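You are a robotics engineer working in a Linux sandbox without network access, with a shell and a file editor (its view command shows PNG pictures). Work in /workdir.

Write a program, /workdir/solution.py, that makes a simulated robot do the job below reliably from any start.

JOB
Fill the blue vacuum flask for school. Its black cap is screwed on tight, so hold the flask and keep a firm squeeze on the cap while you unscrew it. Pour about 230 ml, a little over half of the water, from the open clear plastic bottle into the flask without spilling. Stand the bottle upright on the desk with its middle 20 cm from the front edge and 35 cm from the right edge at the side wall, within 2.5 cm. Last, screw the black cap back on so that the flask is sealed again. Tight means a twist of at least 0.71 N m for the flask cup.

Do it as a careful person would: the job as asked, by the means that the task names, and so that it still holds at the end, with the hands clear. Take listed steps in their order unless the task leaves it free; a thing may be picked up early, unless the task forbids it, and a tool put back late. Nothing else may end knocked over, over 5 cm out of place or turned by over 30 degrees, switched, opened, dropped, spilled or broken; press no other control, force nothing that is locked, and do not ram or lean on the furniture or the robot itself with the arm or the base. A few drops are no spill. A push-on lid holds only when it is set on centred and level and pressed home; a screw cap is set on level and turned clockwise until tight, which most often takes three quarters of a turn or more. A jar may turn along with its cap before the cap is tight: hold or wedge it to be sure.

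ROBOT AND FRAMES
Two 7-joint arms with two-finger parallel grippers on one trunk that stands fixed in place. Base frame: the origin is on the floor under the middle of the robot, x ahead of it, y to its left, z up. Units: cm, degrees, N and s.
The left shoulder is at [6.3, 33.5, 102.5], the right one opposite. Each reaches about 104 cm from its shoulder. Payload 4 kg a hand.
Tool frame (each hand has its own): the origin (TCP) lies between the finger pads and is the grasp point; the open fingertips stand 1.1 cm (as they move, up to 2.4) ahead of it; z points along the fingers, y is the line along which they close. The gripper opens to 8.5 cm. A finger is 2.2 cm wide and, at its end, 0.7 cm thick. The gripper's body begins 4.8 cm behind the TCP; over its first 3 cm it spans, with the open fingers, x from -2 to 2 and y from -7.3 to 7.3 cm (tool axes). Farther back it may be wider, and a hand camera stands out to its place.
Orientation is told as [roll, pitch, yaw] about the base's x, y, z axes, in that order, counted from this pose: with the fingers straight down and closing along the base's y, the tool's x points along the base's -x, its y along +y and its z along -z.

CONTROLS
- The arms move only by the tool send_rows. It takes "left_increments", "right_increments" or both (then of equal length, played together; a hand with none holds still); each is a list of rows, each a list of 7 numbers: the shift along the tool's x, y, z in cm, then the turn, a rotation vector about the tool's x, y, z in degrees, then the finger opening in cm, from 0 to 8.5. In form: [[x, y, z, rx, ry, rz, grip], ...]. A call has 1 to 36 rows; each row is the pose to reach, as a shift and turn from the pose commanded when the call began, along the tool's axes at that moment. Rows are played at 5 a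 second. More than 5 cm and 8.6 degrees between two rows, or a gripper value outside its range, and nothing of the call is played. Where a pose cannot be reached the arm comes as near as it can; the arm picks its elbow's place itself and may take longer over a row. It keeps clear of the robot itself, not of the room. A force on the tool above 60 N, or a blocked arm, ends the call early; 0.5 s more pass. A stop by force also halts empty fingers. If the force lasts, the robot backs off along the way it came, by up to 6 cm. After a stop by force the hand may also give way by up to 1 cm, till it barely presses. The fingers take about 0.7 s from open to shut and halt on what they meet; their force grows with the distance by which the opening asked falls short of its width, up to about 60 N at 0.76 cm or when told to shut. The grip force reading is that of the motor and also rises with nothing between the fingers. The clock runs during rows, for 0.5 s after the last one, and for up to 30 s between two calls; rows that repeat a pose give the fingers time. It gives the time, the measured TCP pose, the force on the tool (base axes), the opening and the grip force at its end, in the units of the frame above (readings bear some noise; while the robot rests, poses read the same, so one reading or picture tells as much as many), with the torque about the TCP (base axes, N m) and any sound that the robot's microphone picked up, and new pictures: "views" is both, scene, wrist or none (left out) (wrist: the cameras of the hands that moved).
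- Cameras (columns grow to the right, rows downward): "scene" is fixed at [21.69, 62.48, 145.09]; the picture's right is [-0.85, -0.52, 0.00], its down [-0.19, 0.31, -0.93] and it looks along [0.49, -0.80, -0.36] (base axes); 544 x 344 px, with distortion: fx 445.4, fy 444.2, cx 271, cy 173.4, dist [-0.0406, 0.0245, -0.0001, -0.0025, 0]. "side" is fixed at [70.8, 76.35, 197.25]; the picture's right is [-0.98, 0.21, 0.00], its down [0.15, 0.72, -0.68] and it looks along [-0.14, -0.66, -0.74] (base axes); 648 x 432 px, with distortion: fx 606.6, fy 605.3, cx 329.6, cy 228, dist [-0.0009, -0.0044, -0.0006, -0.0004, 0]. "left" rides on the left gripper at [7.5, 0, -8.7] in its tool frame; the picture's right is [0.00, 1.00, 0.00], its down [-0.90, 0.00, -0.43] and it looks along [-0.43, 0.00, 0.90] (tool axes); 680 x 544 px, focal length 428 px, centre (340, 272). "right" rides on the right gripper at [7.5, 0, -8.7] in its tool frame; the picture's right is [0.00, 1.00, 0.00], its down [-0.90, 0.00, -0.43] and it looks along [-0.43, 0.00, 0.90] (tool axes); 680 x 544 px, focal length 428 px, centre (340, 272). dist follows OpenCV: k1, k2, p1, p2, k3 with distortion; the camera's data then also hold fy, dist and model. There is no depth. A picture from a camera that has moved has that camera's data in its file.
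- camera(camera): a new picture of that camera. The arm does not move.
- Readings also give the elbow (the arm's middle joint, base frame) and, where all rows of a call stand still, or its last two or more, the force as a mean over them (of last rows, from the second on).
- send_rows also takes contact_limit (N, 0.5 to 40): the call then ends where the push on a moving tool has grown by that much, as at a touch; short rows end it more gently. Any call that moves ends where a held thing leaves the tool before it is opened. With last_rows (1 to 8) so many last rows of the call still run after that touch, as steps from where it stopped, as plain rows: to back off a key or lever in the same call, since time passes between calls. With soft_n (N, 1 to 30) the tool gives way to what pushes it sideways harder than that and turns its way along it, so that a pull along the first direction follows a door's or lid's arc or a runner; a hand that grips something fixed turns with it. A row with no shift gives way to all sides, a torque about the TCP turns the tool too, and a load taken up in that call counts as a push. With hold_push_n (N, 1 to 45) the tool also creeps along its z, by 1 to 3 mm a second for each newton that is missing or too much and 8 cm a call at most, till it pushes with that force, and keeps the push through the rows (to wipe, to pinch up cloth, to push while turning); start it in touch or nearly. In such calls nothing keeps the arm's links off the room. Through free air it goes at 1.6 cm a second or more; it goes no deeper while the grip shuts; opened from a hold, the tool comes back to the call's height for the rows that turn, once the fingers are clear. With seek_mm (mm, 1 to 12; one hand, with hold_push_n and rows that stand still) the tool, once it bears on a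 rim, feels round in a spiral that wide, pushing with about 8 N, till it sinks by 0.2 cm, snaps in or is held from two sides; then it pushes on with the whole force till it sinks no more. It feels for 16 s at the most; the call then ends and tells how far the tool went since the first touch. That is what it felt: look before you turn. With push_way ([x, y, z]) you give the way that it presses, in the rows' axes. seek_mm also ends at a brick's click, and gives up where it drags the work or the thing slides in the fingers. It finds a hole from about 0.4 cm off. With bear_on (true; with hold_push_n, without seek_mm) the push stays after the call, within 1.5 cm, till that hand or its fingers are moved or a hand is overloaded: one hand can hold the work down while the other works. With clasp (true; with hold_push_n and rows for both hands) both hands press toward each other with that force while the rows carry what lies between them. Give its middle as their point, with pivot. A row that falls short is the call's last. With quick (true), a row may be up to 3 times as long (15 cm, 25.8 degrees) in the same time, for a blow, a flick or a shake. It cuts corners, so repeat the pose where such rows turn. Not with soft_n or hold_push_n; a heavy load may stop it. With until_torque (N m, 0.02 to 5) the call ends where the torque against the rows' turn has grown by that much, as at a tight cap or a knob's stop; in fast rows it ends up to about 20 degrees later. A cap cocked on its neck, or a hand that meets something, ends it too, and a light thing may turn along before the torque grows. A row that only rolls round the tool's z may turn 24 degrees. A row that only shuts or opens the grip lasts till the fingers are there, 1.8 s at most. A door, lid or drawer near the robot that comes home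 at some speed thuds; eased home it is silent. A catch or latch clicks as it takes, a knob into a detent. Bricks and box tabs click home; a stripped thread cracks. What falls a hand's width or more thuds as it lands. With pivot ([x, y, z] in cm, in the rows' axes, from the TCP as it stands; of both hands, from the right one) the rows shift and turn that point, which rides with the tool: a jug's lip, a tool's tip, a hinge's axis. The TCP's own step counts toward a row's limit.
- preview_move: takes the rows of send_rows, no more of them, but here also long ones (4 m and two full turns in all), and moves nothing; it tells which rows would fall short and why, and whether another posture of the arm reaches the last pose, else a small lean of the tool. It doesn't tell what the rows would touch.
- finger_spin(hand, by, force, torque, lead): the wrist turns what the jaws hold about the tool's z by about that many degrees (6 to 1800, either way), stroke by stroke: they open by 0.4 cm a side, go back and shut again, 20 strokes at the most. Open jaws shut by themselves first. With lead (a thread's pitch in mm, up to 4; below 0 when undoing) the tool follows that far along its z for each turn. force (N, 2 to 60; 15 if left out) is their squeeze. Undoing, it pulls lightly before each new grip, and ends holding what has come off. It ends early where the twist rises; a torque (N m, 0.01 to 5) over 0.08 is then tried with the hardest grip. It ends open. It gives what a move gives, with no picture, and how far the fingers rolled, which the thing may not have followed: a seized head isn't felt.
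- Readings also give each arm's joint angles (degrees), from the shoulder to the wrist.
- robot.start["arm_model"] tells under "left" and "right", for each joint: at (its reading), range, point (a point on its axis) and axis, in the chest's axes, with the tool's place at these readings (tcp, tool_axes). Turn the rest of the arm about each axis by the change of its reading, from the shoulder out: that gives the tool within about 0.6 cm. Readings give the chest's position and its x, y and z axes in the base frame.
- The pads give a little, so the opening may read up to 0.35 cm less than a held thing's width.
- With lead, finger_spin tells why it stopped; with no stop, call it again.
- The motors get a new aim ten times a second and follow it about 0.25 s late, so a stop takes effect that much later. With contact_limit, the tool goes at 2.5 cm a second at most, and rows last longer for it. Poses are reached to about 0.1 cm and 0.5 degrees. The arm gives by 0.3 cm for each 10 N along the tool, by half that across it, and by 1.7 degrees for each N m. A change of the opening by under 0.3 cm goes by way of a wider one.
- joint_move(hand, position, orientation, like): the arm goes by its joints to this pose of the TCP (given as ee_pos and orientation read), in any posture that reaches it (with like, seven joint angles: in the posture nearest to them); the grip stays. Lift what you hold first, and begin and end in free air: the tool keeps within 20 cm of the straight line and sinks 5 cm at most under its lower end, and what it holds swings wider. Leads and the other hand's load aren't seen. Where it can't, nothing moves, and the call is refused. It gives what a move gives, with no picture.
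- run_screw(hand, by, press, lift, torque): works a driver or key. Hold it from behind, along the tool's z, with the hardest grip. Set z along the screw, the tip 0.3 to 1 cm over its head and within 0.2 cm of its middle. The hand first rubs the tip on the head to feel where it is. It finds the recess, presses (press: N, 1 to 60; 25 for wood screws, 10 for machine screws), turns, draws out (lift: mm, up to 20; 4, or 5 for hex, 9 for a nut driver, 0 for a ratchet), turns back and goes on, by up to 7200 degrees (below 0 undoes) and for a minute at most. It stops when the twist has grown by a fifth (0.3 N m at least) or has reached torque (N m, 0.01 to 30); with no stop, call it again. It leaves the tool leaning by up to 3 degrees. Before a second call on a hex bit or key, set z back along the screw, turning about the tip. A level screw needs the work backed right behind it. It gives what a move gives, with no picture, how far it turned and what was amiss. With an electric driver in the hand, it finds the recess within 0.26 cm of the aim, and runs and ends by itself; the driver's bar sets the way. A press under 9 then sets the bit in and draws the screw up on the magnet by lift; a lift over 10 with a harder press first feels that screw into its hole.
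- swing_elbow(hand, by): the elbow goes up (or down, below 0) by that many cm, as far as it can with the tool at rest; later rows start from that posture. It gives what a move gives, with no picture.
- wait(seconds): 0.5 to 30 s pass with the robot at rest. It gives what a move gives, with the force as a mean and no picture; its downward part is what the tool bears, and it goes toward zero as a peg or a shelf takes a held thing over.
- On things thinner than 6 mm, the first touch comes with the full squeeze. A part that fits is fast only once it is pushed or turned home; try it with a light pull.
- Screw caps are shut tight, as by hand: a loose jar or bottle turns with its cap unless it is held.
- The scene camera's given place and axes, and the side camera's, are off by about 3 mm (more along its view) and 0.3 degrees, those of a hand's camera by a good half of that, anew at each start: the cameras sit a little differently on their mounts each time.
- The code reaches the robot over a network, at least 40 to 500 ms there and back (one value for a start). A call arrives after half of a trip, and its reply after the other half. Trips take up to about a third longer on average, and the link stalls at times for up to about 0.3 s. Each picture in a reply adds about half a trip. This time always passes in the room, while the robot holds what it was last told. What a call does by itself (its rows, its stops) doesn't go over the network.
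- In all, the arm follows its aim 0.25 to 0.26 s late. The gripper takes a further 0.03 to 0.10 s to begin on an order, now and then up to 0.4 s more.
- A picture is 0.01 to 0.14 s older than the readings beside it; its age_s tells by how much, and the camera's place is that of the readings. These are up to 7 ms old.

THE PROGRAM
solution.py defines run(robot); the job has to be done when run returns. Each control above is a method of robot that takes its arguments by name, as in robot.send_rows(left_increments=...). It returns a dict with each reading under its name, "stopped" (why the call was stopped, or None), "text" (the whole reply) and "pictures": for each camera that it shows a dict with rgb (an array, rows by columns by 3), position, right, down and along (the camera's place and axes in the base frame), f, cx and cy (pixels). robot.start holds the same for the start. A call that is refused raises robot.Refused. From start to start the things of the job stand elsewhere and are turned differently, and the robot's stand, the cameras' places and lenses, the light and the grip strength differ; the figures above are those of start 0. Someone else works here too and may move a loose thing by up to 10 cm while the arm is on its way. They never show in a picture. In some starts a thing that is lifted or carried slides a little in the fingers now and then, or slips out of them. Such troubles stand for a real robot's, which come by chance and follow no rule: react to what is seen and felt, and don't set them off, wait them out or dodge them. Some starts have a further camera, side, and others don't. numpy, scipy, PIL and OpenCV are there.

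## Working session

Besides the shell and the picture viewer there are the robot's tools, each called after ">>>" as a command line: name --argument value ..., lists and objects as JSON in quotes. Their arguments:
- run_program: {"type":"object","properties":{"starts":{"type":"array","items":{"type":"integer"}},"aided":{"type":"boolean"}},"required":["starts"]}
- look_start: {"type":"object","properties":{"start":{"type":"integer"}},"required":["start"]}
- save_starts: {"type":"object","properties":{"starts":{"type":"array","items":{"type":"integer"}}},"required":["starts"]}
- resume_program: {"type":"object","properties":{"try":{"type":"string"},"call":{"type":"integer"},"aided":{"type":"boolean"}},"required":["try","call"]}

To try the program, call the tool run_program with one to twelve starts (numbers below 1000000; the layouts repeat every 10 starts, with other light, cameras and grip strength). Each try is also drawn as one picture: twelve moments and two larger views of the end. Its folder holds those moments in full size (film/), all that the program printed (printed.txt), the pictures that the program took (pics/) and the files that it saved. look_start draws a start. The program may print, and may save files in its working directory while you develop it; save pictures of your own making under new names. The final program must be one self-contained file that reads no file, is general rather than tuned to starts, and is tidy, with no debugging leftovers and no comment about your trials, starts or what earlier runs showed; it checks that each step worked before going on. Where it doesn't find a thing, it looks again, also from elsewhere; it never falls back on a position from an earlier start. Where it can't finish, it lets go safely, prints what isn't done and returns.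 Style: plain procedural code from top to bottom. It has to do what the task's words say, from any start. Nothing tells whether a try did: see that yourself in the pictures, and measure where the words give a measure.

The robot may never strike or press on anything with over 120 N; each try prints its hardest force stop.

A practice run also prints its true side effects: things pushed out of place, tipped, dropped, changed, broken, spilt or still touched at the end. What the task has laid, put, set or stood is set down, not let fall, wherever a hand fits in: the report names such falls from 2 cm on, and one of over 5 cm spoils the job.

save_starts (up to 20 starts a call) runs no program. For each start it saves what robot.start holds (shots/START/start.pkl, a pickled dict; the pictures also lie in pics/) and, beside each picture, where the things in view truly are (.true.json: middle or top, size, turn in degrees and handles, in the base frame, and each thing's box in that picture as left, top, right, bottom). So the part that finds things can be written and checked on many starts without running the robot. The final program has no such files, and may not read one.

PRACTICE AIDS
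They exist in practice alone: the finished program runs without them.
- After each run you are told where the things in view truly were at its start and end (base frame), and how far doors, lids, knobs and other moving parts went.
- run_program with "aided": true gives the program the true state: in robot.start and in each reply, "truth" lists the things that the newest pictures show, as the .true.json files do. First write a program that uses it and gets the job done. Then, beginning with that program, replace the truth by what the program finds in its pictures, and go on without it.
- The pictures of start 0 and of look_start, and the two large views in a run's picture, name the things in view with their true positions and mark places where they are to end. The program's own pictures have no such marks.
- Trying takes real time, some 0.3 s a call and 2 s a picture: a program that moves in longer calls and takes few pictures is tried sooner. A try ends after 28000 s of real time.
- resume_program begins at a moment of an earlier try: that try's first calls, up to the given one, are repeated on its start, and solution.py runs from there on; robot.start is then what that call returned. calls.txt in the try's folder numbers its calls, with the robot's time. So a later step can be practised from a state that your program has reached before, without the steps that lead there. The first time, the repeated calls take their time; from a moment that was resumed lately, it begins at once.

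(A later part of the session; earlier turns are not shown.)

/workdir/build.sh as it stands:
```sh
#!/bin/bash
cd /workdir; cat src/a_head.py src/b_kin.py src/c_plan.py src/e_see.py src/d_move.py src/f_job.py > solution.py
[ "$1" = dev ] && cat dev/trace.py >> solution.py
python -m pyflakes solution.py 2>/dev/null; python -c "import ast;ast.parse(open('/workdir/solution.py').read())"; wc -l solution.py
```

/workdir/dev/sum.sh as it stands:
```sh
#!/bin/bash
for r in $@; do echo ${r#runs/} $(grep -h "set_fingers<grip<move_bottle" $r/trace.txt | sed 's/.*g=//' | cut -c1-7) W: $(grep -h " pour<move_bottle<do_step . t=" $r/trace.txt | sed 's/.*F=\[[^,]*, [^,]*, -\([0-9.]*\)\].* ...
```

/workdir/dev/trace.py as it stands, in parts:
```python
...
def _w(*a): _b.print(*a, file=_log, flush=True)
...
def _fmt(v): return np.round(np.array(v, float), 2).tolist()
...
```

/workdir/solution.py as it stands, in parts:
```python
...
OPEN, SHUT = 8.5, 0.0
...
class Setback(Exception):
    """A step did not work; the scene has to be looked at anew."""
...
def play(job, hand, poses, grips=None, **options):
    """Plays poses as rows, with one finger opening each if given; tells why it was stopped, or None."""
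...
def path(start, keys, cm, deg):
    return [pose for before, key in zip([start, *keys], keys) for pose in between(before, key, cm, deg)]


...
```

```bash
cd /workdir && grep "SURVEY\|PLAN\|##\|heard" runs/027_start400/trace.txt | cut -c1-330; for r in 017_start57 018_start119 022_start119 025_start11 026_start400; do echo $r; grep -B2 "^\[.*left the tool" runs/$r/trace.txt | cut -c1-175; done
```

```text
   SURVEY False (0, 0) [76.87, -14.86] {'mug': [70.59, 49.11], 'lid': [65.91, -24.41], 'flask': [77.42, 8.68], 'bottle': [74.49, -0.98], 'cap': [72.46, 22.82]}
   PLAN handle the bottle 24s cost=21.6 bottle_yaw=54.1 bottle_pitch=9.8 bottle_look=26.4 pour_yaw=81.2 pour_side=-0.8 lift_in=6.4 bow_in=9.6 goal_yaw=31.0 lift_out=12.9 bow_out=-2.9 hand=right
## 223 ml are in the flask.
   SURVEY False (0, 0) [76.87, -14.86] {'mug': [70.59, 49.11], 'lid': [65.41, -24.91], 'flask': [77.36, 8.73], 'bottle': [76.5, -14.72], 'cap': [72.45, 22.82]}
   PLAN screw the cap on 2s cost=16.6 hold_yaw=19.2 hold_pitch=9.9 hold_height=8.2 hold_look=19.6 cap_yaw=20.8 cap_pitch=55.7 stroke=83.1 spot_yaw=-45.9 spot=[72.5 22.8] hand=left
## The cap is tight after 354 degrees, with 1.05 N m.
   SURVEY True (0, 0) [76.87, -14.86] {'mug': [70.59, 49.11], 'lid': [65.41, -24.41], 'flask': [77.27, 8.79], 'bottle': [76.49, -14.69]}
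## The job is done.
017_start57
[120] 751s move<fetch_cap<seal_flask L t=287.9 p=[65.32, 11.39, 81.98] F=[-0.3, 0.4, 0.4] T=[-0.01, -0.07, 0.0] g=8.47/0
[121] 753s set_fingers<grip<fetch_cap L t=289.3 p=[65.31, 11.35, 82.03] F=[0.01, -0.05, 0.13] T=[-0.02, 0.04, 0.02] g=7.24/58
[122] 756s move<fetch_cap<seal_flask L t=291.4 p=[65.25, 11.36, 97.53] F=[-1.0, 0.8, 2.8] T=[-0.06, 0.07, -0.02] g=0.0/47 q=[ 16.  39. -19.  70.  28.  63. -58.] ['stopped in r
018_start119
## The cap is off after 370 degrees.
[39] 189s move<open_flask<run L t=103.8 p=[71.74, 26.4, 109.84] F=[-1.2, 0.0, -0.7] T=[0.02, 0.03, 0.02] g=7.39/51
[40] 199s move<set_down<open_flask L t=109.4 p=[68.44, 55.02, 88.71] F=[0.1, -0.2, -3.1] T=[-0.01, -0.13, 0.03] g=0.0/28 q=[-37.  47. -10.  75. -27.  46.  77.] ['heard: thud',
022_start119
[45] 1074s move<carry<right_cap R t=374.4 p=[61.86, 8.95, 91.83] F=[-1.1, 0.5, -1.4] T=[0.02, -0.02, 0.0] g=7.29/51
[46] 1081s move<carry<right_cap R t=378.6 p=[68.86, 2.01, 91.76] F=[-0.9, -0.1, 0.2] T=[0.02, -0.01, -0.03] g=7.29/52 q=[ 24.  62. -43.  43.  59.  80. -90.]
[47] 1085s move<carry<right_cap R t=381.6 p=[68.46, 7.75, 91.81] F=[-0.9, 0.3, -0.5] T=[0.0, 0.03, 0.0] g=0.0/42 q=[  28.   53.  -35.   77.   88.   53. -100.] ['heard: thud', 
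--
[68] 1189s set_fingers<grip<right_cap R t=444.3 p=[58.69, 3.73, 82.21] F=[-0.14, -0.04, -0.11] T=[-0.02, 0.0, -0.01] g=7.4/51
[69] 1194s move<carry<right_cap R t=447.5 p=[58.7, 3.71, 110.29] F=[0.5, -0.7, 0.1] T=[0.02, 0.0, 0.0] g=7.4/51 q=[ 34.  29. -18.  68.  35.  64. 104.]
[70] 1199s move<carry<right_cap R t=450.7 p=[52.11, 9.82, 110.37] F=[0.4, -0.2, 0.3] T=[-0.02, -0.05, 0.02] g=0.01/37 q=[ 39.  44. -18.  33.  16.  98.  79.] ['heard: thud, thu
025_start11
[76] 443s watch_flask<move_bottle<do_step R PIC flask[60.0, -3.8, 90.6]y-22t0 bottle[54.7, -23.0, 88.7]y-8t1 cup[68.3, 12.7, 81.3]y-26t0
   fit flask [64.21, 1.82, 78.0] -> [61.13, -2.62, 78.0] [0.76]
[77] 448s move<carry<move_bottle L t=204.8 p=[54.62, -23.02, 103.58] F=[-0.5, 0.0, 0.8] T=[0.04, 0.04, 0.0] g=5.71/0 q=[ 66.  40.   7. 101. -46. -42.  24.] ['stopped in row 7 
026_start400
## The cap is off after 403 degrees.
[46] 278s move<open_flask<do_step L t=123.1 p=[77.63, 8.81, 109.85] F=[-0.1, 0.2, -0.2] T=[0.01, 0.02, 0.04] g=7.31/52
[47] 291s move<set_down<open_flask L t=128.1 p=[69.88, 27.42, 85.6] F=[0.1, 0.2, 0.5] T=[-0.01, 0.03, -0.01] g=0.0/39 q=[-19.  44. -24.  94.  -6.  18.  42.] ['heard: thud', 's
```

```bash
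cd /workdir && sed -i "s/^_FIRST = .*/_FIRST = None/" dev/trace.py && cat > dev/drop.py <<'E'


# ======== development: lets the cap go once, somewhere on its way ========
_move, _D = move, {}
def move(job, hand, keys, cm=3.5, deg=7.5, **options):
    import sys
    if 'rng' not in _D:
        _D['rng'] = np.random.default_rng(int(abs(job['robot'].start['left_force'][0] * 1000 + job['robot'].start['right_ee_pos'][1] * 100)))
        _D['when'] = _D['rng'].choice(['set_down', 'set_down', 'fetch_cap'])
    if job['load'].get(hand) == 'cap' and sys._getframe(1).f_code.co_name == _D['when']:
        _D['when'] = None
        poses = path(job['pose'][hand], keys, cm, deg)
        k = int(_D['rng'].integers(1, len(poses) - 1))
        _w('   DROP at', _fmt(poses[k]))
        poses = poses[:k + 4]
        play(job, hand, poses, [SHUT] * k + [OPEN] * (len(poses) - k))
        raise Setback('let go for a test')
    return _move(job, hand, keys, cm, deg, **options)
E
./build.sh dev && cat dev/drop.py >> solution.py && python -m pyflakes solution.py
```

```text
1348 solution.py
python3.13: No module named pyflakes
```

>>> run_program --starts '[400,401,402,403,404,405,406,407,408,409,417,419]' --aided true

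```text
start 400: the program ran to its end; ended at 588 s after 213 calls; force stops 0; side effects: none; picture: runs/028_start400/film.png
truly, at the start (base frame, cm): vacuum flask middle [77.4, 8.8, 90.6], turned 146.0 degrees; water bottle middle [74.8, -1.1, 88.6], turned -179.0 degrees; desk front strip top [70.5, 19.0, 78.0], turned -90.0 degrees; light switch rocker middle [21.3, -48.6, 129.3], turned to 7.0 degrees (shut -7.0, open 7.0)
truly, at the end (base frame, cm): vacuum flask middle [77.4, 8.8, 90.6], turned 146.0 degrees; water bottle middle [76.9, -14.8, 88.6], turned 156.0 degrees; desk front strip top [70.5, 19.0, 78.0], turned -90.0 degrees; light switch rocker middle [21.3, -48.6, 129.3], turned to 7.0 degrees (shut -7.0, open 7.0); second light switch rocker middle [18.6, -48.6, 129.3], turned to 7.0 degrees (shut -7.0, open 7.0)
truly, parts that move: light switch rocker turns from -7 (shut) to 7 (open) degrees: 7 at the start, 7 to 7 on the way, 7 at the end; backpack zip pull turns from 0 (shut) to 175 (open) degrees: 24.9 at the start, 24.9 to 24.9 on the way, 24.9 at the end; document case lid turns from 0 (shut) to 175 (open) degrees: -0 at the start, -0 to -0 on the way, -0 at the end; top drawer unit drawer slides from 0 (shut) to 445 (open) mm: 0 at the start, 0 to 0 on the way, 0 at the end; dark brown magazine cover turns from 0 (shut) to 180 (open) degrees: -0 at the start, -0 to -0 on the way, -0 at the end; white basketball magazine cover turns from 0 (shut) to 180 (open) degrees: -0 at the start, -0 to -0 on the way, -0 at the end; navy magazine cover turns from 0 (shut) to 180 (open) degrees: -0 at the start, -0 to -0 on the way, -0 at the end; thick reading book cover turns from 0 (shut) to 180 (open) degrees: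 -0 at the start, -0 to -0 on the way, -0 at the end
The cap is off after 359 degrees.
Setback: let go for a test.
230 ml are in the flask.
The cap is tight after 353 degrees, with 1.05 N m.
The job is done.
real 2055

start 401: the program ran to its end; ended at 437 s after 166 calls; force stops 0; side effects: none; picture: runs/028_start401/film.png
truly, at the start (base frame, cm): vacuum flask middle [60.0, -3.9, 90.6], turned -22.0 degrees; water bottle middle [54.6, -23.1, 88.6], turned -8.0 degrees; desk front strip top [60.5, 14.0, 78.0], turned -90.0 degrees; flask cup middle [60.0, -3.9, 101.2], turned -22.0 degrees; light switch rocker middle [11.3, -53.6, 129.3], turned to 7.0 degrees (shut -7.0, open 7.0); second light switch rocker middle [8.6, -53.6, 129.3], turned to 7.0 degrees (shut -7.0, open 7.0)
truly, at the end (base frame, cm): vacuum flask middle [60.0, -4.0, 90.6], turned -29.0 degrees; water bottle middle [67.0, -20.2, 88.6], turned 27.0 degrees; desk front strip top [60.5, 14.0, 78.0], turned -90.0 degrees; light switch rocker middle [11.3, -53.6, 129.3], turned to 7.0 degrees (shut -7.0, open 7.0); second light switch rocker middle [8.6, -53.6, 129.3], turned to 7.0 degrees (shut -7.0, open 7.0); flask cup middle [60.0, -4.0, 101.2], turned 44.0 degrees
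truly, parts that move: light switch rocker turns from -7 (shut) to 7 (open) degrees: 7 at the start, 7 to 7 on the way, 7 at the end; second light switch rocker turns from -7 (shut) to 7 (open) degrees: 7 at the start, 7 to 7 on the way, 7 at the end; backpack zip pull turns from 0 (shut) to 175 (open) degrees: 24.9 at the start, 24.9 to 24.9 on the way, 24.9 at the end; document case lid turns from 0 (shut) to 175 (open) degrees: -0 at the start, -0 to -0 on the way, -0 at the end; top drawer unit drawer slides from 0 (shut) to 445 (open) mm: 0 at the start, 0 to 0 on the way, 0 at the end; dark brown magazine cover turns from 0 (shut) to 180 (open) degrees: -0 at the start, -0 to -0 on the way, -0 at the end; white basketball magazine cover turns from 0 (shut) to 180 (open) degrees: -0 at the start, -0 to -0 on the way, -0 at the end; navy magazine cover turns from 0 (shut) to 180 (open) degrees: -0 at the start, -0 to -0 on the way, -0 at the end
The cap is off after 385 degrees.
Setback: let go for a test.
245 ml are in the flask.
The cap is tight after 359 degrees, with 0.95 N m.
The job is done.
real 1771

start 402: the program ran to its end; ended at 871 s after 280 calls; force stops 0; side effects: none; picture: runs/028_start402/film.png
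truly, at the start (base frame, cm): vacuum flask middle [61.1, -15.1, 90.6], turned -99.0 degrees; water bottle middle [80.2, -2.5, 88.6], turned -173.0 degrees; desk front strip top [70.5, 19.0, 78.0], turned -90.0 degrees; second light switch rocker middle [18.6, -48.6, 129.3], turned to 7.0 degrees (shut -7.0, open 7.0); flask cup middle [61.1, -15.1, 101.2], turned -99.0 degrees
truly, at the end (base frame, cm): vacuum flask middle [60.9, -15.2, 90.6], turned -98.0 degrees; water bottle middle [76.8, -15.7, 88.6], turned 130.0 degrees; desk front strip top [70.5, 19.0, 78.0], turned -90.0 degrees; second light switch rocker middle [18.6, -48.6, 129.3], turned to 7.0 degrees (shut -7.0, open 7.0); flask cup middle [60.9, -15.2, 101.2], turned 32.0 degrees
truly, parts that move: second light switch rocker turns from -7 (shut) to 7 (open) degrees: 7 at the start, 7 to 7 on the way, 7 at the end; top drawer unit drawer slides from 0 (shut) to 445 (open) mm: 0 at the start, 0 to 0 on the way, 0 at the end; backpack zip pull turns from 0 (shut) to 175 (open) degrees: 24.9 at the start, 24.7 to 24.9 on the way, 24.7 at the end; green exercise book cover turns from 0 (shut) to 180 (open) degrees: -0 at the start, -0 to -0 on the way, -0 at the end; document case lid turns from 0 (shut) to 175 (open) degrees: -0 at the start, -0 to -0 on the way, -0 at the end; dark brown magazine cover turns from 0 (shut) to 180 (open) degrees: -0 at the start, -0 to -0 on the way, -0 at the end; white basketball magazine cover turns from 0 (shut) to 180 (open) degrees: -0 at the start, -0 to -0 on the way, -0 at the end; navy magazine cover turns from 0 (shut) to 180 (open) degrees: -0 at the start, -0 to -0 on the way, -0 at the end
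The cap is off after 380 degrees.
230 ml are in the flask.
Setback: let go for a test.
The cap is tight after 406 degrees, with 0.97 N m.
The job is done.
real 2610

start 403: the program ran to its end; ended at 495 s after 190 calls; force stops 0; side effects: none; picture: runs/028_start403/film.png
truly, at the start (base frame, cm): vacuum flask middle [77.6, 15.9, 90.6], turned 110.0 degrees; water bottle middle [74.7, -26.4, 88.6], turned 44.0 degrees; desk front strip top [65.5, 19.0, 78.0], turned -90.0 degrees; light switch rocker middle [16.3, -48.6, 129.3], turned to 7.0 degrees (shut -7.0, open 7.0); second light switch rocker middle [13.6, -48.6, 129.3], turned to 7.0 degrees (shut -7.0, open 7.0)
truly, at the end (base frame, cm): vacuum flask middle [77.7, 15.9, 90.6], turned 106.0 degrees; water bottle middle [72.1, -15.1, 88.6], turned 41.0 degrees; desk front strip top [65.5, 19.0, 78.0], turned -90.0 degrees
truly, parts that move: light switch rocker turns from -7 (shut) to 7 (open) degrees: 7 at the start, 7 to 7 on the way, 7 at the end; second light switch rocker turns from -7 (shut) to 7 (open) degrees: 7 at the start, 7 to 7 on the way, 7 at the end; backpack zip pull turns from 0 (shut) to 175 (open) degrees: 24.9 at the start, 24.9 to 24.9 on the way, 24.9 at the end; document case lid turns from 0 (shut) to 175 (open) degrees: -0 at the start, -0 to -0 on the way, -0 at the end; green exercise book cover turns from 0 (shut) to 180 (open) degrees: -0 at the start, -0 to -0 on the way, -0 at the end; top drawer unit drawer slides from 0 (shut) to 445 (open) mm: 0 at the start, 0 to 0 on the way, 0 at the end; dark brown magazine cover turns from 0 (shut) to 180 (open) degrees: -0 at the start, -0 to -0 on the way, -0 at the end; white basketball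 magazine cover turns from 0 (shut) to 180 (open) degrees: -0 at the start, -0 to -0 on the way, -0 at the end
The cap is off after 416 degrees.
Setback: let go for a test.
234 ml are in the flask.
The cap is tight after 355 degrees, with 0.96 N m.
The job is done.
real 1810

start 404: the program ran to its end; ended at 660 s after 252 calls; force stops 0; side effects: none; picture: runs/028_start404/film.png
truly, at the start (base frame, cm): vacuum flask middle [64.1, 21.8, 90.6], turned 46.0 degrees; water bottle middle [56.3, 5.6, 88.6], turned 119.0 degrees; desk front strip top [65.5, 14.0, 78.0], turned -90.0 degrees; flask cup middle [64.1, 21.8, 101.2], turned 46.0 degrees
truly, at the end (base frame, cm): vacuum flask middle [63.8, 21.6, 90.6], turned 42.0 degrees; water bottle middle [72.4, -20.2, 88.6], turned 100.0 degrees; desk front strip top [65.5, 14.0, 78.0], turned -90.0 degrees; flask cup middle [63.8, 21.6, 101.2], turned -6.0 degrees
truly, parts that move: light switch rocker turns from -7 (shut) to 7 (open) degrees: 7 at the start, 7 to 7 on the way, 7 at the end; second light switch rocker turns from -7 (shut) to 7 (open) degrees: 7 at the start, 7 to 7 on the way, 7 at the end; backpack zip pull turns from 0 (shut) to 175 (open) degrees: 24.9 at the start, 24.7 to 24.9 on the way, 24.7 at the end; document case lid turns from 0 (shut) to 175 (open) degrees: -0 at the start, -0 to -0 on the way, -0 at the end; green exercise book cover turns from 0 (shut) to 180 (open) degrees: -0 at the start, -0 to -0 on the way, -0 at the end; top drawer unit drawer slides from 0 (shut) to 445 (open) mm: 0 at the start, 0 to 0 on the way, 0 at the end; dark brown magazine cover turns from 0 (shut) to 180 (open) degrees: -0 at the start, -0 to -0 on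 the way, -0 at the end; white basketball magazine cover turns from 0 (shut) to 180 (open) degrees: -0 at the start, -0 to -0 on the way, -0 at the end
The cap is off after 378 degrees.
Setback: let go for a test.
235 ml are in the flask.
The cap is tight after 353 degrees, with 1.04 N m.
The job is done.
real 2335

start 405: the program ran to its end; ended at 563 s after 220 calls; force stops 0; side effects: none; picture: runs/028_start405/film.png
truly, at the start (base frame, cm): vacuum flask middle [76.6, 22.0, 90.6], turned -154.0 degrees; water bottle middle [70.5, 6.4, 88.6], turned 62.0 degrees; desk front strip top [65.5, 19.0, 78.0], turned -90.0 degrees; light switch rocker middle [16.4, -48.6, 129.3], turned to 7.0 degrees (shut -7.0, open 7.0); second light switch rocker middle [13.7, -48.6, 129.3], turned to 7.0 degrees (shut -7.0, open 7.0)
truly, at the end (base frame, cm): vacuum flask middle [76.8, 21.8, 90.6], turned -156.0 degrees; water bottle middle [72.0, -15.5, 88.6], turned 48.0 degrees; desk front strip top [65.5, 19.0, 78.0], turned -90.0 degrees; light switch rocker middle [16.4, -48.6, 129.3], turned to 7.0 degrees (shut -7.0, open 7.0); second light switch rocker middle [13.7, -48.6, 129.3], turned to 7.0 degrees (shut -7.0, open 7.0); flask cup middle [76.8, 21.8, 101.2], turned -6.0 degrees
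truly, parts that move: light switch rocker turns from -7 (shut) to 7 (open) degrees: 7 at the start, 7 to 7 on the way, 7 at the end; second light switch rocker turns from -7 (shut) to 7 (open) degrees: 7 at the start, 7 to 7 on the way, 7 at the end; backpack zip pull turns from 0 (shut) to 175 (open) degrees: 24.9 at the start, 24.9 to 24.9 on the way, 24.9 at the end; document case lid turns from 0 (shut) to 175 (open) degrees: -0 at the start, -0 to -0 on the way, -0 at the end; green exercise book cover turns from 0 (shut) to 180 (open) degrees: -0 at the start, -0 to -0 on the way, -0 at the end; top drawer unit drawer slides from 0 (shut) to 445 (open) mm: 0 at the start, 0 to 0 on the way, 0 at the end; dark brown magazine cover turns from 0 (shut) to 180 (open) degrees: -0 at the start, -0 to -0 on the way, -0 at the end; white basketball magazine cover turns from 0 (shut) to 180 (open) degrees: -0 at the start, -0 to -0 on the way, -0 at the end
The cap is off after 375 degrees.
Setback: let go for a test.
243 ml are in the flask.
Setback: the left hand was stopped: stopped in row 3 (left hand): the held thing left the tool; the commanded pose is now the measured one.
The cap is tight after 354 degrees, with 1.10 N m.
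The job is done.
real 2089

start 406: the program ran to its end; ended at 389 s after 145 calls; force stops 0; side effects: none; picture: runs/028_start406/film.png
truly, at the start (base frame, cm): vacuum flask middle [54.9, 21.0, 90.6], turned 104.0 degrees; water bottle middle [54.7, -16.7, 88.6], turned 155.0 degrees; desk front strip top [60.5, 19.0, 78.0], turned -90.0 degrees; flask cup middle [54.9, 21.0, 101.2], turned 104.0 degrees
truly, at the end (base frame, cm): vacuum flask middle [54.9, 21.1, 90.6], turned 104.0 degrees; water bottle middle [67.1, -15.1, 88.6], turned 175.0 degrees; desk front strip top [60.5, 19.0, 78.0], turned -90.0 degrees; light switch rocker middle [11.3, -48.6, 129.3], turned to 7.0 degrees (shut -7.0, open 7.0); second light switch rocker middle [8.6, -48.6, 129.3], turned to 7.0 degrees (shut -7.0, open 7.0)
truly, parts that move: second light switch rocker turns from -7 (shut) to 7 (open) degrees: 7 at the start, 7 to 7 on the way, 7 at the end; backpack zip pull turns from 0 (shut) to 175 (open) degrees: 24.9 at the start, 24.9 to 24.9 on the way, 24.9 at the end; document case lid turns from 0 (shut) to 175 (open) degrees: -0 at the start, -0 to -0 on the way, -0 at the end; green exercise book cover turns from 0 (shut) to 180 (open) degrees: -0 at the start, -0 to -0 on the way, -0 at the end; top drawer unit drawer slides from 0 (shut) to 445 (open) mm: 0 at the start, 0 to 0 on the way, 0 at the end; dark brown magazine cover turns from 0 (shut) to 180 (open) degrees: -0 at the start, -0 to -0 on the way, -0 at the end; white basketball magazine cover turns from 0 (shut) to 180 (open) degrees: -0 at the start, -0 to -0 on the way, -0 at the end; navy magazine cover turns from 0 (shut) to 180 (open) degrees: -0 at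 the start, -0 to -0 on the way, -0 at the end
The cap is off after 448 degrees.
246 ml are in the flask.
Setback: let go for a test.
Giving up: there is no free way to pick up the cap.
Not done: screw the cap on.
real 1813

start 407: the program ran to its end; ended at 529 s after 190 calls; force stops 0; side effects: none; picture: runs/028_start407/film.png
truly, at the start (base frame, cm): vacuum flask middle [62.7, 41.0, 90.6], turned 46.0 degrees; water bottle middle [74.3, 21.8, 88.6], turned 113.0 degrees; desk front strip top [65.5, 19.0, 78.0], turned -90.0 degrees
truly, at the end (base frame, cm): vacuum flask middle [62.7, 41.1, 90.6], turned 46.0 degrees; water bottle middle [72.3, -15.5, 88.6], turned 63.0 degrees; desk front strip top [65.5, 19.0, 78.0], turned -90.0 degrees; flask cup middle [62.7, 41.1, 101.2], turned -52.0 degrees
truly, parts that move: backpack zip pull turns from 0 (shut) to 175 (open) degrees: 24.9 at the start, 24.9 to 24.9 on the way, 24.9 at the end; document case lid turns from 0 (shut) to 175 (open) degrees: -0 at the start, -0 to -0 on the way, -0 at the end; green exercise book cover turns from 0 (shut) to 180 (open) degrees: -0 at the start, -0 to -0 on the way, -0 at the end; dark brown magazine cover turns from 0 (shut) to 180 (open) degrees: -0 at the start, -0 to -0 on the way, -0 at the end; white basketball magazine cover turns from 0 (shut) to 180 (open) degrees: -0 at the start, -0 to -0 on the way, -0 at the end; top drawer unit drawer slides from 0 (shut) to 445 (open) mm: 0 at the start, 0 to 0 on the way, 0 at the end; navy magazine cover turns from 0 (shut) to 180 (open) degrees: -0 at the start, -0 to -0 on the way, -0 at the end; thick reading book cover turns from 0 (shut) to 180 (open) degrees: -0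 at the start, -0 to -0 on the way, -0 at the end
The cap is off after 430 degrees.
Setback: let go for a test.
227 ml are in the flask.
The cap is tight after 356 degrees, with 0.98 N m.
The job is done.
real 1840

start 408: the program ran to its end; ended at 455 s after 191 calls; force stops 0; side effects: none; picture: runs/028_start408/film.png
truly, at the start (base frame, cm): vacuum flask middle [71.3, 16.0, 90.6], turned -122.0 degrees; water bottle middle [63.5, -16.7, 88.6], turned 144.0 degrees; desk front strip top [65.5, 19.0, 78.0], turned -90.0 degrees; light switch rocker middle [16.3, -48.6, 129.3], turned to 7.0 degrees (shut -7.0, open 7.0); flask cup middle [71.3, 16.0, 101.2], turned -122.0 degrees
truly, at the end (base frame, cm): vacuum flask middle [71.3, 15.9, 90.6], turned -121.0 degrees; water bottle middle [71.9, -14.7, 88.6], turned 142.0 degrees; desk front strip top [65.5, 19.0, 78.0], turned -90.0 degrees; light switch rocker middle [16.3, -48.6, 129.3], turned to 7.0 degrees (shut -7.0, open 7.0); second light switch rocker middle [13.6, -48.6, 129.3], turned to 7.0 degrees (shut -7.0, open 7.0); flask cup middle [71.3, 15.9, 101.2], turned -101.0 degrees
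truly, parts that move: light switch rocker turns from -7 (shut) to 7 (open) degrees: 7 at the start, 7 to 7 on the way, 7 at the end; backpack zip pull turns from 0 (shut) to 175 (open) degrees: 24.9 at the start, 24.9 to 24.9 on the way, 24.9 at the end; document case lid turns from 0 (shut) to 175 (open) degrees: -0 at the start, -0 to -0 on the way, -0 at the end; top drawer unit drawer slides from 0 (shut) to 445 (open) mm: 0 at the start, 0 to 0 on the way, 0 at the end; dark brown magazine cover turns from 0 (shut) to 180 (open) degrees: -0 at the start, -0 to -0 on the way, -0 at the end; white basketball magazine cover turns from 0 (shut) to 180 (open) degrees: -0 at the start, -0 to -0 on the way, -0 at the end; navy magazine cover turns from 0 (shut) to 180 (open) degrees: -0 at the start, -0 to -0 on the way, -0 at the end; magazine with the red title cover turns from 0 (shut) to 180 (open) degrees: -0 at the start, -0 to -0 on the way, -0 at the end
The cap is off after 416 degrees.
Setback: let go for a test.
Setback: the left hand was stopped: stopped in row 8 (left hand): the held thing left the tool; the commanded pose is now the measured one.
237 ml are in the flask.
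The cap is tight after 355 degrees, with 1.15 N m.
The job is done.
real 1803

start 409: the program ran to its end; ended at 549 s after 211 calls; force stops 0; side effects: none; picture: runs/028_start409/film.png
truly, at the start (base frame, cm): vacuum flask middle [71.8, 26.0, 90.6], turned 25.0 degrees; water bottle middle [61.2, -5.2, 88.6], turned -121.0 degrees; desk front strip top [60.5, 19.0, 78.0], turned -90.0 degrees
truly, at the end (base frame, cm): vacuum flask middle [71.7, 26.1, 90.6], turned 23.0 degrees; water bottle middle [67.3, -15.8, 88.6], turned -146.0 degrees; desk front strip top [60.5, 19.0, 78.0], turned -90.0 degrees; flask cup middle [71.7, 26.1, 101.2], turned -138.0 degrees
truly, parts that move: backpack zip pull turns from 0 (shut) to 175 (open) degrees: 24.9 at the start, 24.9 to 24.9 on the way, 24.9 at the end; document case lid turns from 0 (shut) to 175 (open) degrees: -0 at the start, -0 to -0 on the way, -0 at the end; top drawer unit drawer slides from 0 (shut) to 445 (open) mm: 0 at the start, 0 to 0 on the way, 0 at the end; dark brown magazine cover turns from 0 (shut) to 180 (open) degrees: -0 at the start, -0 to -0 on the way, -0 at the end; white basketball magazine cover turns from 0 (shut) to 180 (open) degrees: -0 at the start, -0 to -0 on the way, -0 at the end; navy magazine cover turns from 0 (shut) to 180 (open) degrees: -0 at the start, -0 to -0 on the way, -0 at the end; thick reading book cover turns from 0 (shut) to 180 (open) degrees: -0 at the start, -0 to -0 on the way, -0 at the end; magazine with the red title cover turns from 0 (shut) to 180 (open) degrees: -0 at the start, -0 to -0 on the way, -0 at the end
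The cap is off after 363 degrees.
Setback: let go for a test.
234 ml are in the flask.
The cap is tight after 369 degrees, with 1.07 N m.
The job is done.
real 1853

start 417: the program ran to its end; ended at 615 s after 221 calls; force stops 0; side effects: none; picture: runs/028_start417/film.png
truly, at the start (base frame, cm): vacuum flask middle [62.7, 41.0, 90.6], turned 46.0 degrees; water bottle middle [74.3, 21.8, 88.6], turned 113.0 degrees; desk front strip top [65.5, 19.0, 78.0], turned -90.0 degrees; flask cup middle [62.7, 41.0, 101.2], turned 46.0 degrees
truly, at the end (base frame, cm): vacuum flask middle [62.8, 40.9, 90.6], turned 48.0 degrees; water bottle middle [72.3, -15.2, 88.6], turned 82.0 degrees; desk front strip top [65.5, 19.0, 78.0], turned -90.0 degrees; light switch rocker middle [16.3, -48.6, 129.3], turned to 7.0 degrees (shut -7.0, open 7.0); second light switch rocker middle [13.6, -48.6, 129.3], turned to 7.0 degrees (shut -7.0, open 7.0); flask cup middle [62.8, 40.9, 101.2], turned 67.0 degrees
truly, parts that move: light switch rocker turns from -7 (shut) to 7 (open) degrees: 7 at the start, 7 to 7 on the way, 7 at the end; second light switch rocker turns from -7 (shut) to 7 (open) degrees: 7 at the start, 7 to 7 on the way, 7 at the end; backpack zip pull turns from 0 (shut) to 175 (open) degrees: 24.9 at the start, 24.6 to 24.9 on the way, 24.6 at the end; document case lid turns from 0 (shut) to 175 (open) degrees: -0 at the start, -0 to -0 on the way, -0 at the end; top drawer unit drawer slides from 0 (shut) to 445 (open) mm: 0 at the start, 0 to 0 on the way, 0 at the end; dark brown magazine cover turns from 0 (shut) to 180 (open) degrees: -0 at the start, -0 to -0 on the way, -0 at the end; white basketball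 magazine cover turns from 0 (shut) to 180 (open) degrees: -0 at the start, -0 to -0 on the way, -0 at the end; navy magazine cover turns from 0 (shut) to 180 (open) degrees: -0 at the start, -0 to -0 on the way, -0 at the end
The cap is off after 386 degrees.
221 ml are in the flask.
Setback: let go for a test.
The cap is tight after 353 degrees, with 0.98 N m.
The job is done.
real 1895

start 419: the program ran to its end; ended at 345 s after 144 calls; force stops 0; side effects: none; picture: runs/028_start419/film.png
truly, at the start (base frame, cm): vacuum flask middle [71.8, 26.0, 90.6], turned 25.0 degrees; water bottle middle [61.2, -5.2, 88.6], turned -121.0 degrees; desk front strip top [60.5, 19.0, 78.0], turned -90.0 degrees
truly, at the end (base frame, cm): vacuum flask middle [71.9, 25.9, 90.6], turned 24.0 degrees; water bottle middle [66.8, -15.0, 88.6], turned -108.0 degrees; desk front strip top [60.5, 19.0, 78.0], turned -90.0 degrees; second light switch rocker middle [8.6, -48.6, 129.3], turned to 7.0 degrees (shut -7.0, open 7.0)
truly, parts that move: second light switch rocker turns from -7 (shut) to 7 (open) degrees: 7 at the start, 7 to 7 on the way, 7 at the end; backpack zip pull turns from 0 (shut) to 175 (open) degrees: 24.9 at the start, 24.9 to 24.9 on the way, 24.9 at the end; document case lid turns from 0 (shut) to 175 (open) degrees: -0 at the start, -0 to -0 on the way, -0 at the end; top drawer unit drawer slides from 0 (shut) to 445 (open) mm: 0 at the start, 0 to 0 on the way, 0 at the end; dark brown magazine cover turns from 0 (shut) to 180 (open) degrees: -0 at the start, -0 to -0 on the way, -0 at the end; white basketball magazine cover turns from 0 (shut) to 180 (open) degrees: -0 at the start, -0 to -0 on the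 way, -0 at the end; navy magazine cover turns from 0 (shut) to 180 (open) degrees: -0 at the start, -0 to -0 on the way, -0 at the end; thick reading book cover turns from 0 (shut) to 180 (open) degrees: -0 at the start, -0 to -0 on the way, -0 at the end
The cap is off after 405 degrees.
230 ml are in the flask.
Setback: let go for a test.
Giving up: there is no free way to pick up the cap.
Not done: stand the cap up, screw the cap on.
real 1527
```

```bash
cd /workdir; for r in runs/028*; do echo "== ${r#runs/}"; grep "DROP\|SURVEY False.*cap\|PLAN pick\|## Setback\|## Giv" $r/trace.txt | sed "s/\[[-0-9., ]*\] {'mug.*'cap': /cap /; s/pick_back.*lift/lift/; s/the commanded.*//" | cut -c1-170 | uniq; done; dev/sum.sh runs/028*
```

```text
== 028_start400
   DROP at [74.51, 31.42, 100.08, 22.13, 56.95, 0.0, 0.0]
## Setback: let go for a test.
   SURVEY False (0, 180) cap [81.28, 44.6]}
   SURVEY False (0, 180) cap [81.26, 44.6]}
   PLAN pick up the cap 68s cost=135.0 pick_yaw=62.8 pick_pitch=17.6 pick_tilt=0.0 lift=1.7 bow=-10.6 spot=[71.5 25.7] hand=left
   SURVEY False (225, 90) cap [71.13, 25.57]}
   PLAN pick up the cap 16s cost=18.9 pick_yaw=405 pick_pitch=39.7 pick_tilt=-14.5 lift=-1.4 bow=-1.3 spot=[68.4 26.5] hand=left
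   SURVEY False (0, 0) cap [67.97, 26.38]}
== 028_start401
   DROP at [68.19, 12.98, 87.93, 7.79, 68.52, 0.0, 0.0]
## Setback: let go for a test.
   SURVEY False (0, 0) cap [68.41, 12.56]}
   SURVEY False (0, 0) cap [68.4, 12.44]}
== 028_start402
   SURVEY False (0, 0) cap [67.49, 9.14]}
   SURVEY False (0, 0) cap [67.5, 9.15]}
   DROP at [63.98, -4.01, 109.8, -19.89, 62.5, 0.0, 0.0]
## Setback: let go for a test.
   SURVEY False (0, 180) cap [85.54, 15.12]}
   PLAN pick up the cap 104s cost=112.5 pick_yaw=30.0 pick_pitch=28.0 pick_tilt=0.0 lift=-2.4 bow=-5.2 spot=[66.9 -3.1] hand=left
   SURVEY False (261, 90) cap [66.83, -3.71]}
   PLAN pick up the cap 26s cost=94.5 pick_yaw=441 pick_pitch=101.6 pick_tilt=-3.3 lift=-0.3 bow=1.3 spot=[69.9  3.5] hand=left
   SURVEY False (204, 90) cap [69.85, 3.09]}
   PLAN pick up the cap 19s cost=20.2 pick_yaw=204 pick_pitch=118.5 pick_tilt=1.5 lift=0.1 bow=-0.6 spot=[70.2  7.6] hand=left
   SURVEY False (0, 0) cap [70.03, 7.31]}
== 028_start403
   DROP at [67.8, 29.73, 109.8, 28.47, 52.29, 0.0, 0.0]
## Setback: let go for a test.
   SURVEY False (51, 90) cap [66.1, 21.77]}
   SURVEY False (51, 90) cap [66.1, 21.75]}
   PLAN pick up the cap 27s cost=25.2 pick_yaw=51 pick_pitch=113.8 pick_tilt=-20.2 lift=-0.7 bow=-3.2 spot=[62.3 38.4] hand=left
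   SURVEY False (0, 0) cap [62.29, 38.3]}
== 028_start404
   DROP at [71.26, -2.12, 109.8, 68.68, 44.44, 0.0, 0.0]
## Setback: let go for a test.
   SURVEY False (0, 180) cap [91.84, -22.24]}
   SURVEY False (0, 180) cap [91.83, -22.23]}
   PLAN pick up the cap 140s cost=216.2 pick_yaw=25.7 pick_pitch=57.7 pick_tilt=0.0 lift=-2.9 bow=-9.7 spot=[73.  -2.8] hand=right
   SURVEY False (0, 180) cap [73.02, -2.65]}
   PLAN pick up the cap 118s cost=106.0 pick_yaw=-11.6 pick_pitch=26.8 pick_tilt=0.0 lift=1.8 bow=8.9 spot=[62.2  7.7] hand=right
   SURVEY False (138, 90) cap [62.09, 8.16]}
   PLAN pick up the cap 18s cost=35.6 pick_yaw=138 pick_pitch=127.5 pick_tilt=-20.3 lift=4.3 bow=0.8 spot=[65.4  4.7] hand=right
   SURVEY False (0, 0) cap [65.24, 4.6]}
== 028_start405
   DROP at [71.65, 26.77, 109.8, 12.74, 46.55, 0.0, 0.0]
## Setback: let go for a test.
   SURVEY False (153, 90) cap [59.81, 42.75]}
   SURVEY False (153, 90) cap [59.82, 42.73]}
   PLAN pick up the cap 131s cost=30.6 pick_yaw=333 pick_pitch=33.1 pick_tilt=-2.2 lift=-2.8 bow=-3.2 spot=[64.   4.4] hand=left
## Setback: the left hand was stopped: stopped in row 3 (left hand): the held thing left the tool; 
   SURVEY False (153, 90) cap [57.93, 38.66]}
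   PLAN pick up the cap 33s cost=18.8 pick_yaw=333 pick_pitch=45.7 pick_tilt=-5.6 lift=-3.0 bow=0.7 spot=[62.  28.4] hand=left
   SURVEY False (0, 0) cap [62.14, 28.57]}
== 028_start406
   SURVEY False (0, 0) cap [65.73, 2.29]}
   SURVEY False (0, 0) cap [65.71, 2.31]}
   DROP at [65.78, 2.27, 105.17, -10.12, 71.11, 0.0, 0.0]
## Setback: let go for a test.
   SURVEY False (0, 0) cap [65.58, -7.65]}
## Giving up: there is no free way to pick up the cap.
== 028_start407
   DROP at [63.99, 24.0, 109.8, 50.78, 67.52, 0.0, 0.0]
## Setback: let go for a test.
   SURVEY False (159, 90) cap [54.02, -25.73]}
   SURVEY False (159, 90) cap [54.03, -25.74]}
   PLAN pick up the cap 34s cost=35.8 pick_yaw=159 pick_pitch=137.2 pick_tilt=8.0 lift=0.8 bow=-0.8 spot=[75.  20.5] hand=right
   SURVEY False (0, 0) cap [75.34, 20.48]}
== 028_start408
   DROP at [66.35, 52.87, 102.51, -39.69, 52.79, 0.0, 0.0]
## Setback: let go for a test.
   SURVEY False (0, 0) cap [66.24, 52.96]}
## Setback: the left hand was stopped: stopped in row 8 (left hand): the held thing left the tool; 
   SURVEY False (0, 0) cap [66.32, 52.9]}
   SURVEY False (0, 0) cap [66.28, 53.0]}
== 028_start409
   DROP at [65.49, 50.5, 109.8, -19.51, 60.65, 0.0, 0.0]
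## Setback: let go for a test.
   SURVEY False (0, 180) cap [56.77, 64.44]}
   SURVEY False (0, 180) cap [56.79, 64.4]}
   PLAN pick up the cap 62s cost=110.4 pick_yaw=-51.4 pick_pitch=21.5 pick_tilt=0.0 lift=-2.6 bow=0.0 spot=[56.1 69.3] hand=left
   SURVEY False (171, 90) cap [55.84, 70.52]}
   PLAN pick up the cap 25s cost=27.4 pick_yaw=351 pick_pitch=36.5 pick_tilt=-15.5 lift=-1.2 bow=-4.7 spot=[69.5 52.5] hand=left
   SURVEY False (0, 0) cap [69.44, 52.54]}
== 028_start417
   SURVEY False (0, 0) cap [64.93, 9.37]}
   SURVEY False (0, 0) cap [64.95, 9.35]}
   DROP at [64.79, 11.75, 109.8, 42.02, 62.11, 0.0, 0.0]
## Setback: let go for a test.
   SURVEY False (282, 90) cap [72.55, 25.72]}
   PLAN pick up the cap 38s cost=23.7 pick_yaw=282 pick_pitch=132.3 pick_tilt=24.4 lift=0.1 bow=0.6 spot=[65.3 14.9] hand=left
   SURVEY False (0, 0) cap [65.47, 14.76]}
== 028_start419
   SURVEY False (0, 0) cap [66.61, 54.56]}
   SURVEY False (0, 0) cap [66.63, 54.61]}
   DROP at [70.34, 33.97, 109.8, 25.96, 57.22, 0.0, 0.0]
## Setback: let go for a test.
   SURVEY False (240, 90) cap [66.38, 33.16]}
## Giving up: there is no free way to pick up the cap.
028_start400 6.1/28 W: 4.15 2.33 2.12 1.91 1.89 seat1 1 heard: thud
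028_start401 5.97/19 W: 4.22 2.42 2.18 2.14 1.83 1.82 seat1
028_start402 6.06/23 W: 4.17 2.54 2.02 1.91 seat2 1 heard: thud
028_start403 6.01/18 W: 4.12 2.28 2.22 1.92 1.82 seat1 1 heard: thud
028_start404 5.99/12 5.87/28 W: 4.15 2.44 2.05 1.8 1.84 seat2 1 heard: thud
028_start405 6.05/14 5.88/28 W: 4.08 2.21 1.97 1.85 1.7 seat3 1 heard: thud
028_start406 6.07/26 W: 4.1 2.26 2.0 1.82 1.69 seat0 1 heard: thud
028_start407 6.08/24 W: 4.13 2.3 2.03 1.86 1.9 seat1 1 heard: thud, thud
028_start408 6.06/23 6.08/23 W: 4.12 2.39 2.01 1.86 1.79 seat1 1 heard: thud
028_start409 6.03/26 W: 4.11 2.33 2.04 1.85 1.81 seat1 1 heard: thud
028_start417 6.0/22 W: 4.2 2.49 2.01 2.03 seat1 1 heard: thud
028_start419 6.05/15 5.95/27 W: 4.13 2.43 2.13 1.94 1.87 seat0 1 heard: thud
```

```bash
cd /workdir && grep "seat_cap\|screw_tight" runs/028_start402/trace.txt | grep -v "] [0-9]*s screw_tight<seal_flask<do_step L t=[0-9.]* p=[^g]*g=[0-9./]*$" | sed 's/<seal_flask//; s/<do_step//; s/q=\[[^]]*\]//; s/the commanded.*//' | cut -c1-210; echo; grep -B5 -A3 "^\[.*left the tool" runs/028_start408/trace.txt runs/028_start405/trace.txt | cut -d- -f2- | cut -c1-230
```

```text
[236] 2350s move<move<seat_cap R t=751.0 p=[61.02, -15.26, 107.8] F=[-0.1, -0.7, -0.1] T=[0.03, 0.03, -0.01] g=7.19/57
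[237] 2354s feel<seat_cap R t=753.4 p=[61.18, -15.1, 107.44] F=[-1.44, -1.14, 11.91] T=[-0.07, 0.42, 0.06] g=7.19/57
[238] 2357s move<move<seat_cap R t=754.7 p=[61.15, -15.24, 107.83] F=[0.7, 0.5, -0.2] T=[-0.04, 0.04, 0.0] g=7.19/57
[239] 2360s move<move<seat_cap R t=755.9 p=[60.93, -15.31, 107.84] F=[0.2, 0.2, 0.7] T=[0.03, -0.01, 0.03] g=7.19/57
[240] 2365s feel<seat_cap R t=758.2 p=[60.92, -15.17, 106.55] F=[0.0, -0.11, -0.5] T=[0.0, 0.01, -0.01] g=7.19/58
[241] 2375s lower<seat_cap R t=761.4 p=[60.9, -15.13, 102.43] F=[0.8, -1.0, 0.0] T=[0.0, 0.03, -0.01] g=7.19/57  ["stopped in row 11 (right hand): the force on the tool changed by as much as was asked; 
[242] 2386s screw_tight R t=765.4 p=[60.86, -15.15, 102.44] F=[1.2, -0.5, 4.2] T=[0.13, 0.02, 0.03] g=7.19/57 
[243] 2396s regrip<screw_tight R t=770.2 p=[60.82, -15.13, 102.49] F=[-0.01, -0.01, 0.11] T=[-0.05, -0.06, -0.02] g=7.23/59 
[244] 2406s screw_tight R t=774.2 p=[60.83, -15.07, 102.42] F=[0.1, 2.3, 3.7] T=[-0.08, 0.07, 0.04] g=7.23/58 
[245] 2415s regrip<screw_tight R t=778.6 p=[60.78, -15.15, 102.5] F=[-0.04, -0.23, 1.28] T=[-0.09, 0.02, -0.08] g=7.28/59 
[246] 2425s screw_tight R t=782.6 p=[60.82, -15.05, 102.48] F=[0.1, 2.1, 5.3] T=[0.0, 0.12, 0.07] g=7.28/59 
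[247] 2434s regrip<screw_tight R t=787.0 p=[60.86, -15.13, 102.45] F=[-0.24, 0.28, 0.21] T=[-0.05, -0.08, 0.05] g=7.32/58 
[248] 2446s screw_tight R t=791.0 p=[60.88, -15.08, 102.4] F=[1.1, 0.4, 3.6] T=[0.01, 0.14, 0.07] g=7.32/58 
[249] 2454s regrip<screw_tight R t=795.4 p=[60.78, -15.11, 102.49] F=[-0.83, 0.04, 1.15] T=[0.04, -0.06, 0.03] g=7.32/60 
[250] 2465s screw_tight R t=799.5 p=[60.83, -15.03, 102.41] F=[0.0, 1.6, 3.4] T=[-0.07, 0.04, 0.1] g=7.32/59 
[251] 2476s regrip<screw_tight R t=804.4 p=[60.89, -15.14, 102.57] F=[-0.2, -0.03, 1.02] T=[-0.04, 0.03, 0.08] g=7.32/59 
[252] 2485s screw_tight R t=808.3 p=[60.84, -15.14, 102.52] F=[1.5, 1.7, 5.2] T=[0.07, 0.11, 0.01] g=7.32/59 
[253] 2497s regrip<screw_tight R t=813.6 p=[60.89, -15.13, 102.54] F=[-0.27, 0.41, 1.21] T=[-0.01, 0.04, -0.09] g=7.32/59 
[254] 2506s screw_tight R t=817.6 p=[60.91, -15.11, 102.44] F=[0.0, 0.9, 6.4] T=[0.04, 0.1, -0.01] g=7.32/59 
[255] 2514s regrip<screw_tight R t=821.9 p=[60.83, -15.15, 102.49] F=[-0.29, 0.03, 0.81] T=[-0.04, 0.01, 0.0] g=7.32/58 
[256] 2521s screw_tight R t=824.5 p=[60.83, -15.15, 102.47] F=[0.3, 1.5, -0.9] T=[0.07, -0.12, 0.0] g=7.32/58  ['stopped in row 8 (right hand): the torque grew by the amount asked; 
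[257] 2524s screw_tight R t=825.9 p=[60.81, -15.14, 102.47] F=[-0.6, -0.8, -0.1] T=[-0.05, -0.11, 0.43] g=7.32/58
[258] 2527s screw_tight R t=827.3 p=[60.82, -15.18, 102.47] F=[0.9, -0.6, -0.7] T=[0.01, -0.05, 0.68] g=7.32/58
[259] 2531s screw_tight R t=828.8 p=[60.82, -15.17, 102.47] F=[-0.8, -0.8, -0.4] T=[0.05, 0.07, 0.7] g=7.32/58
[260] 2534s screw_tight R t=830.1 p=[60.82, -15.17, 102.47] F=[-1.2, -1.0, -0.4] T=[-0.19, 0.12, 0.7] g=7.32/58
[261] 2537s screw_tight R t=831.5 p=[60.8, -15.17, 102.46] F=[0.2, -1.6, 0.0] T=[-0.23, 0.04, 0.81] g=7.32/58
[262] 2540s screw_tight R t=832.9 p=[60.79, -15.15, 102.46] F=[-0.4, -2.0, 0.4] T=[-0.23, 0.07, 0.97] g=7.32/58

   ring [63.54, -16.62, 97.9] -> [0.07, -0.08, -0.11]
[72] 383s move<move<move_bottle L t=181.5 p=[63.61, -16.69, 89.95] F=[0.4, 0.5, -0.4] T=[0.0, -0.05, 0.02] g=8.5/0
[73] 386s set_fingers<grip<move_bottle L t=183.4 p=[63.6, -16.76, 90.03] F=[-0.56, -0.29, 0.39] T=[-0.05, 0.08, -0.02] g=6.06/23
[74] 388s watch_flask<move_bottle<do_step R PIC flask[71.4, 15.9, 90.6]y-121t0 bottle[63.6, -16.7, 88.7]y144t0
   fit flask [71.43, 16.14, 78.0] -> [71.07, 16.03, 78.0] [0.97]
16.68, 104.49] F=[-0.3, 0.2, 3.0] T=[0.14, 0.25, 0.03] g=5.71/0 q=[ 45.  39.  -4. 100. -30. -40.  22.] ['stopped in row 8 (left hand): the held thing left the tool; the commanded pose is now the measured one']
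## Setback: the left hand was stopped: stopped in row 8 (left hand): the held thing left the tool; the commanded pose is now the measured one.
[76] 394s set_fingers<withdraw<clear_hands L t=186.5 p=[63.68, -16.65, 103.98] F=[0.0, 0.4, 0.8] T=[-0.03, -0.04, -0.01] g=8.53/0
[77] 397s move<move<withdraw L t=188.5 p=[63.81, -16.71, 117.35] F=[-0.4, 0.0, -0.3] T=[0.01, -0.01, 0.02] g=8.53/0
-
[116] 1525s recheck<approach<right_cap L PIC flask[76.7, 21.9, 90.6]y-154t0 bottle[72.0, -15.5, 88.6]y48t0 cup[59.7, 42.6, 81.7]y64t90
   fit cap [62.89, 41.12, 81.65] -> [62.83, 41.14, 81.65] [1.0, 0.93]
[117] 1527s move<move<approach L t=316.4 p=[52.13, 47.02, 87.59] F=[-0.4, -0.4, 0.7] T=[-0.01, -0.04, 0.02] g=8.53/0
[118] 1535s move<move<approach L t=321.1 p=[59.59, 42.94, 82.06] F=[-0.1, 0.2, 1.1] T=[-0.03, 0.0, 0.01] g=8.53/0
[119] 1538s set_fingers<grip<right_cap L t=322.5 p=[59.57, 42.93, 82.07] F=[-0.06, -0.22, 0.12] T=[0.04, 0.0, 0.0] g=7.24/51
0.2, 2.2] T=[-0.04, -0.01, 0.02] g=0.01/41 ['stopped in row 3 (left hand): the held thing left the tool; the commanded pose is now the measured one']
## Setback: the left hand was stopped: stopped in row 3 (left hand): the held thing left the tool; the commanded pose is now the measured one.
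[121] 1544s set_fingers<withdraw<clear_hands L t=325.6 p=[59.33, 43.03, 87.38] F=[0.9, -0.2, 0.6] T=[0.01, 0.0, 0.03] g=8.54/0
[122] 1551s move<move<withdraw L t=329.4 p=[59.49, 42.93, 117.8] F=[0.1, -1.0, 0.2] T=[0.0, 0.01, 0.0] g=8.54/0 q=[ 10.  15.  58.  97. -72.  74.  95.]
```

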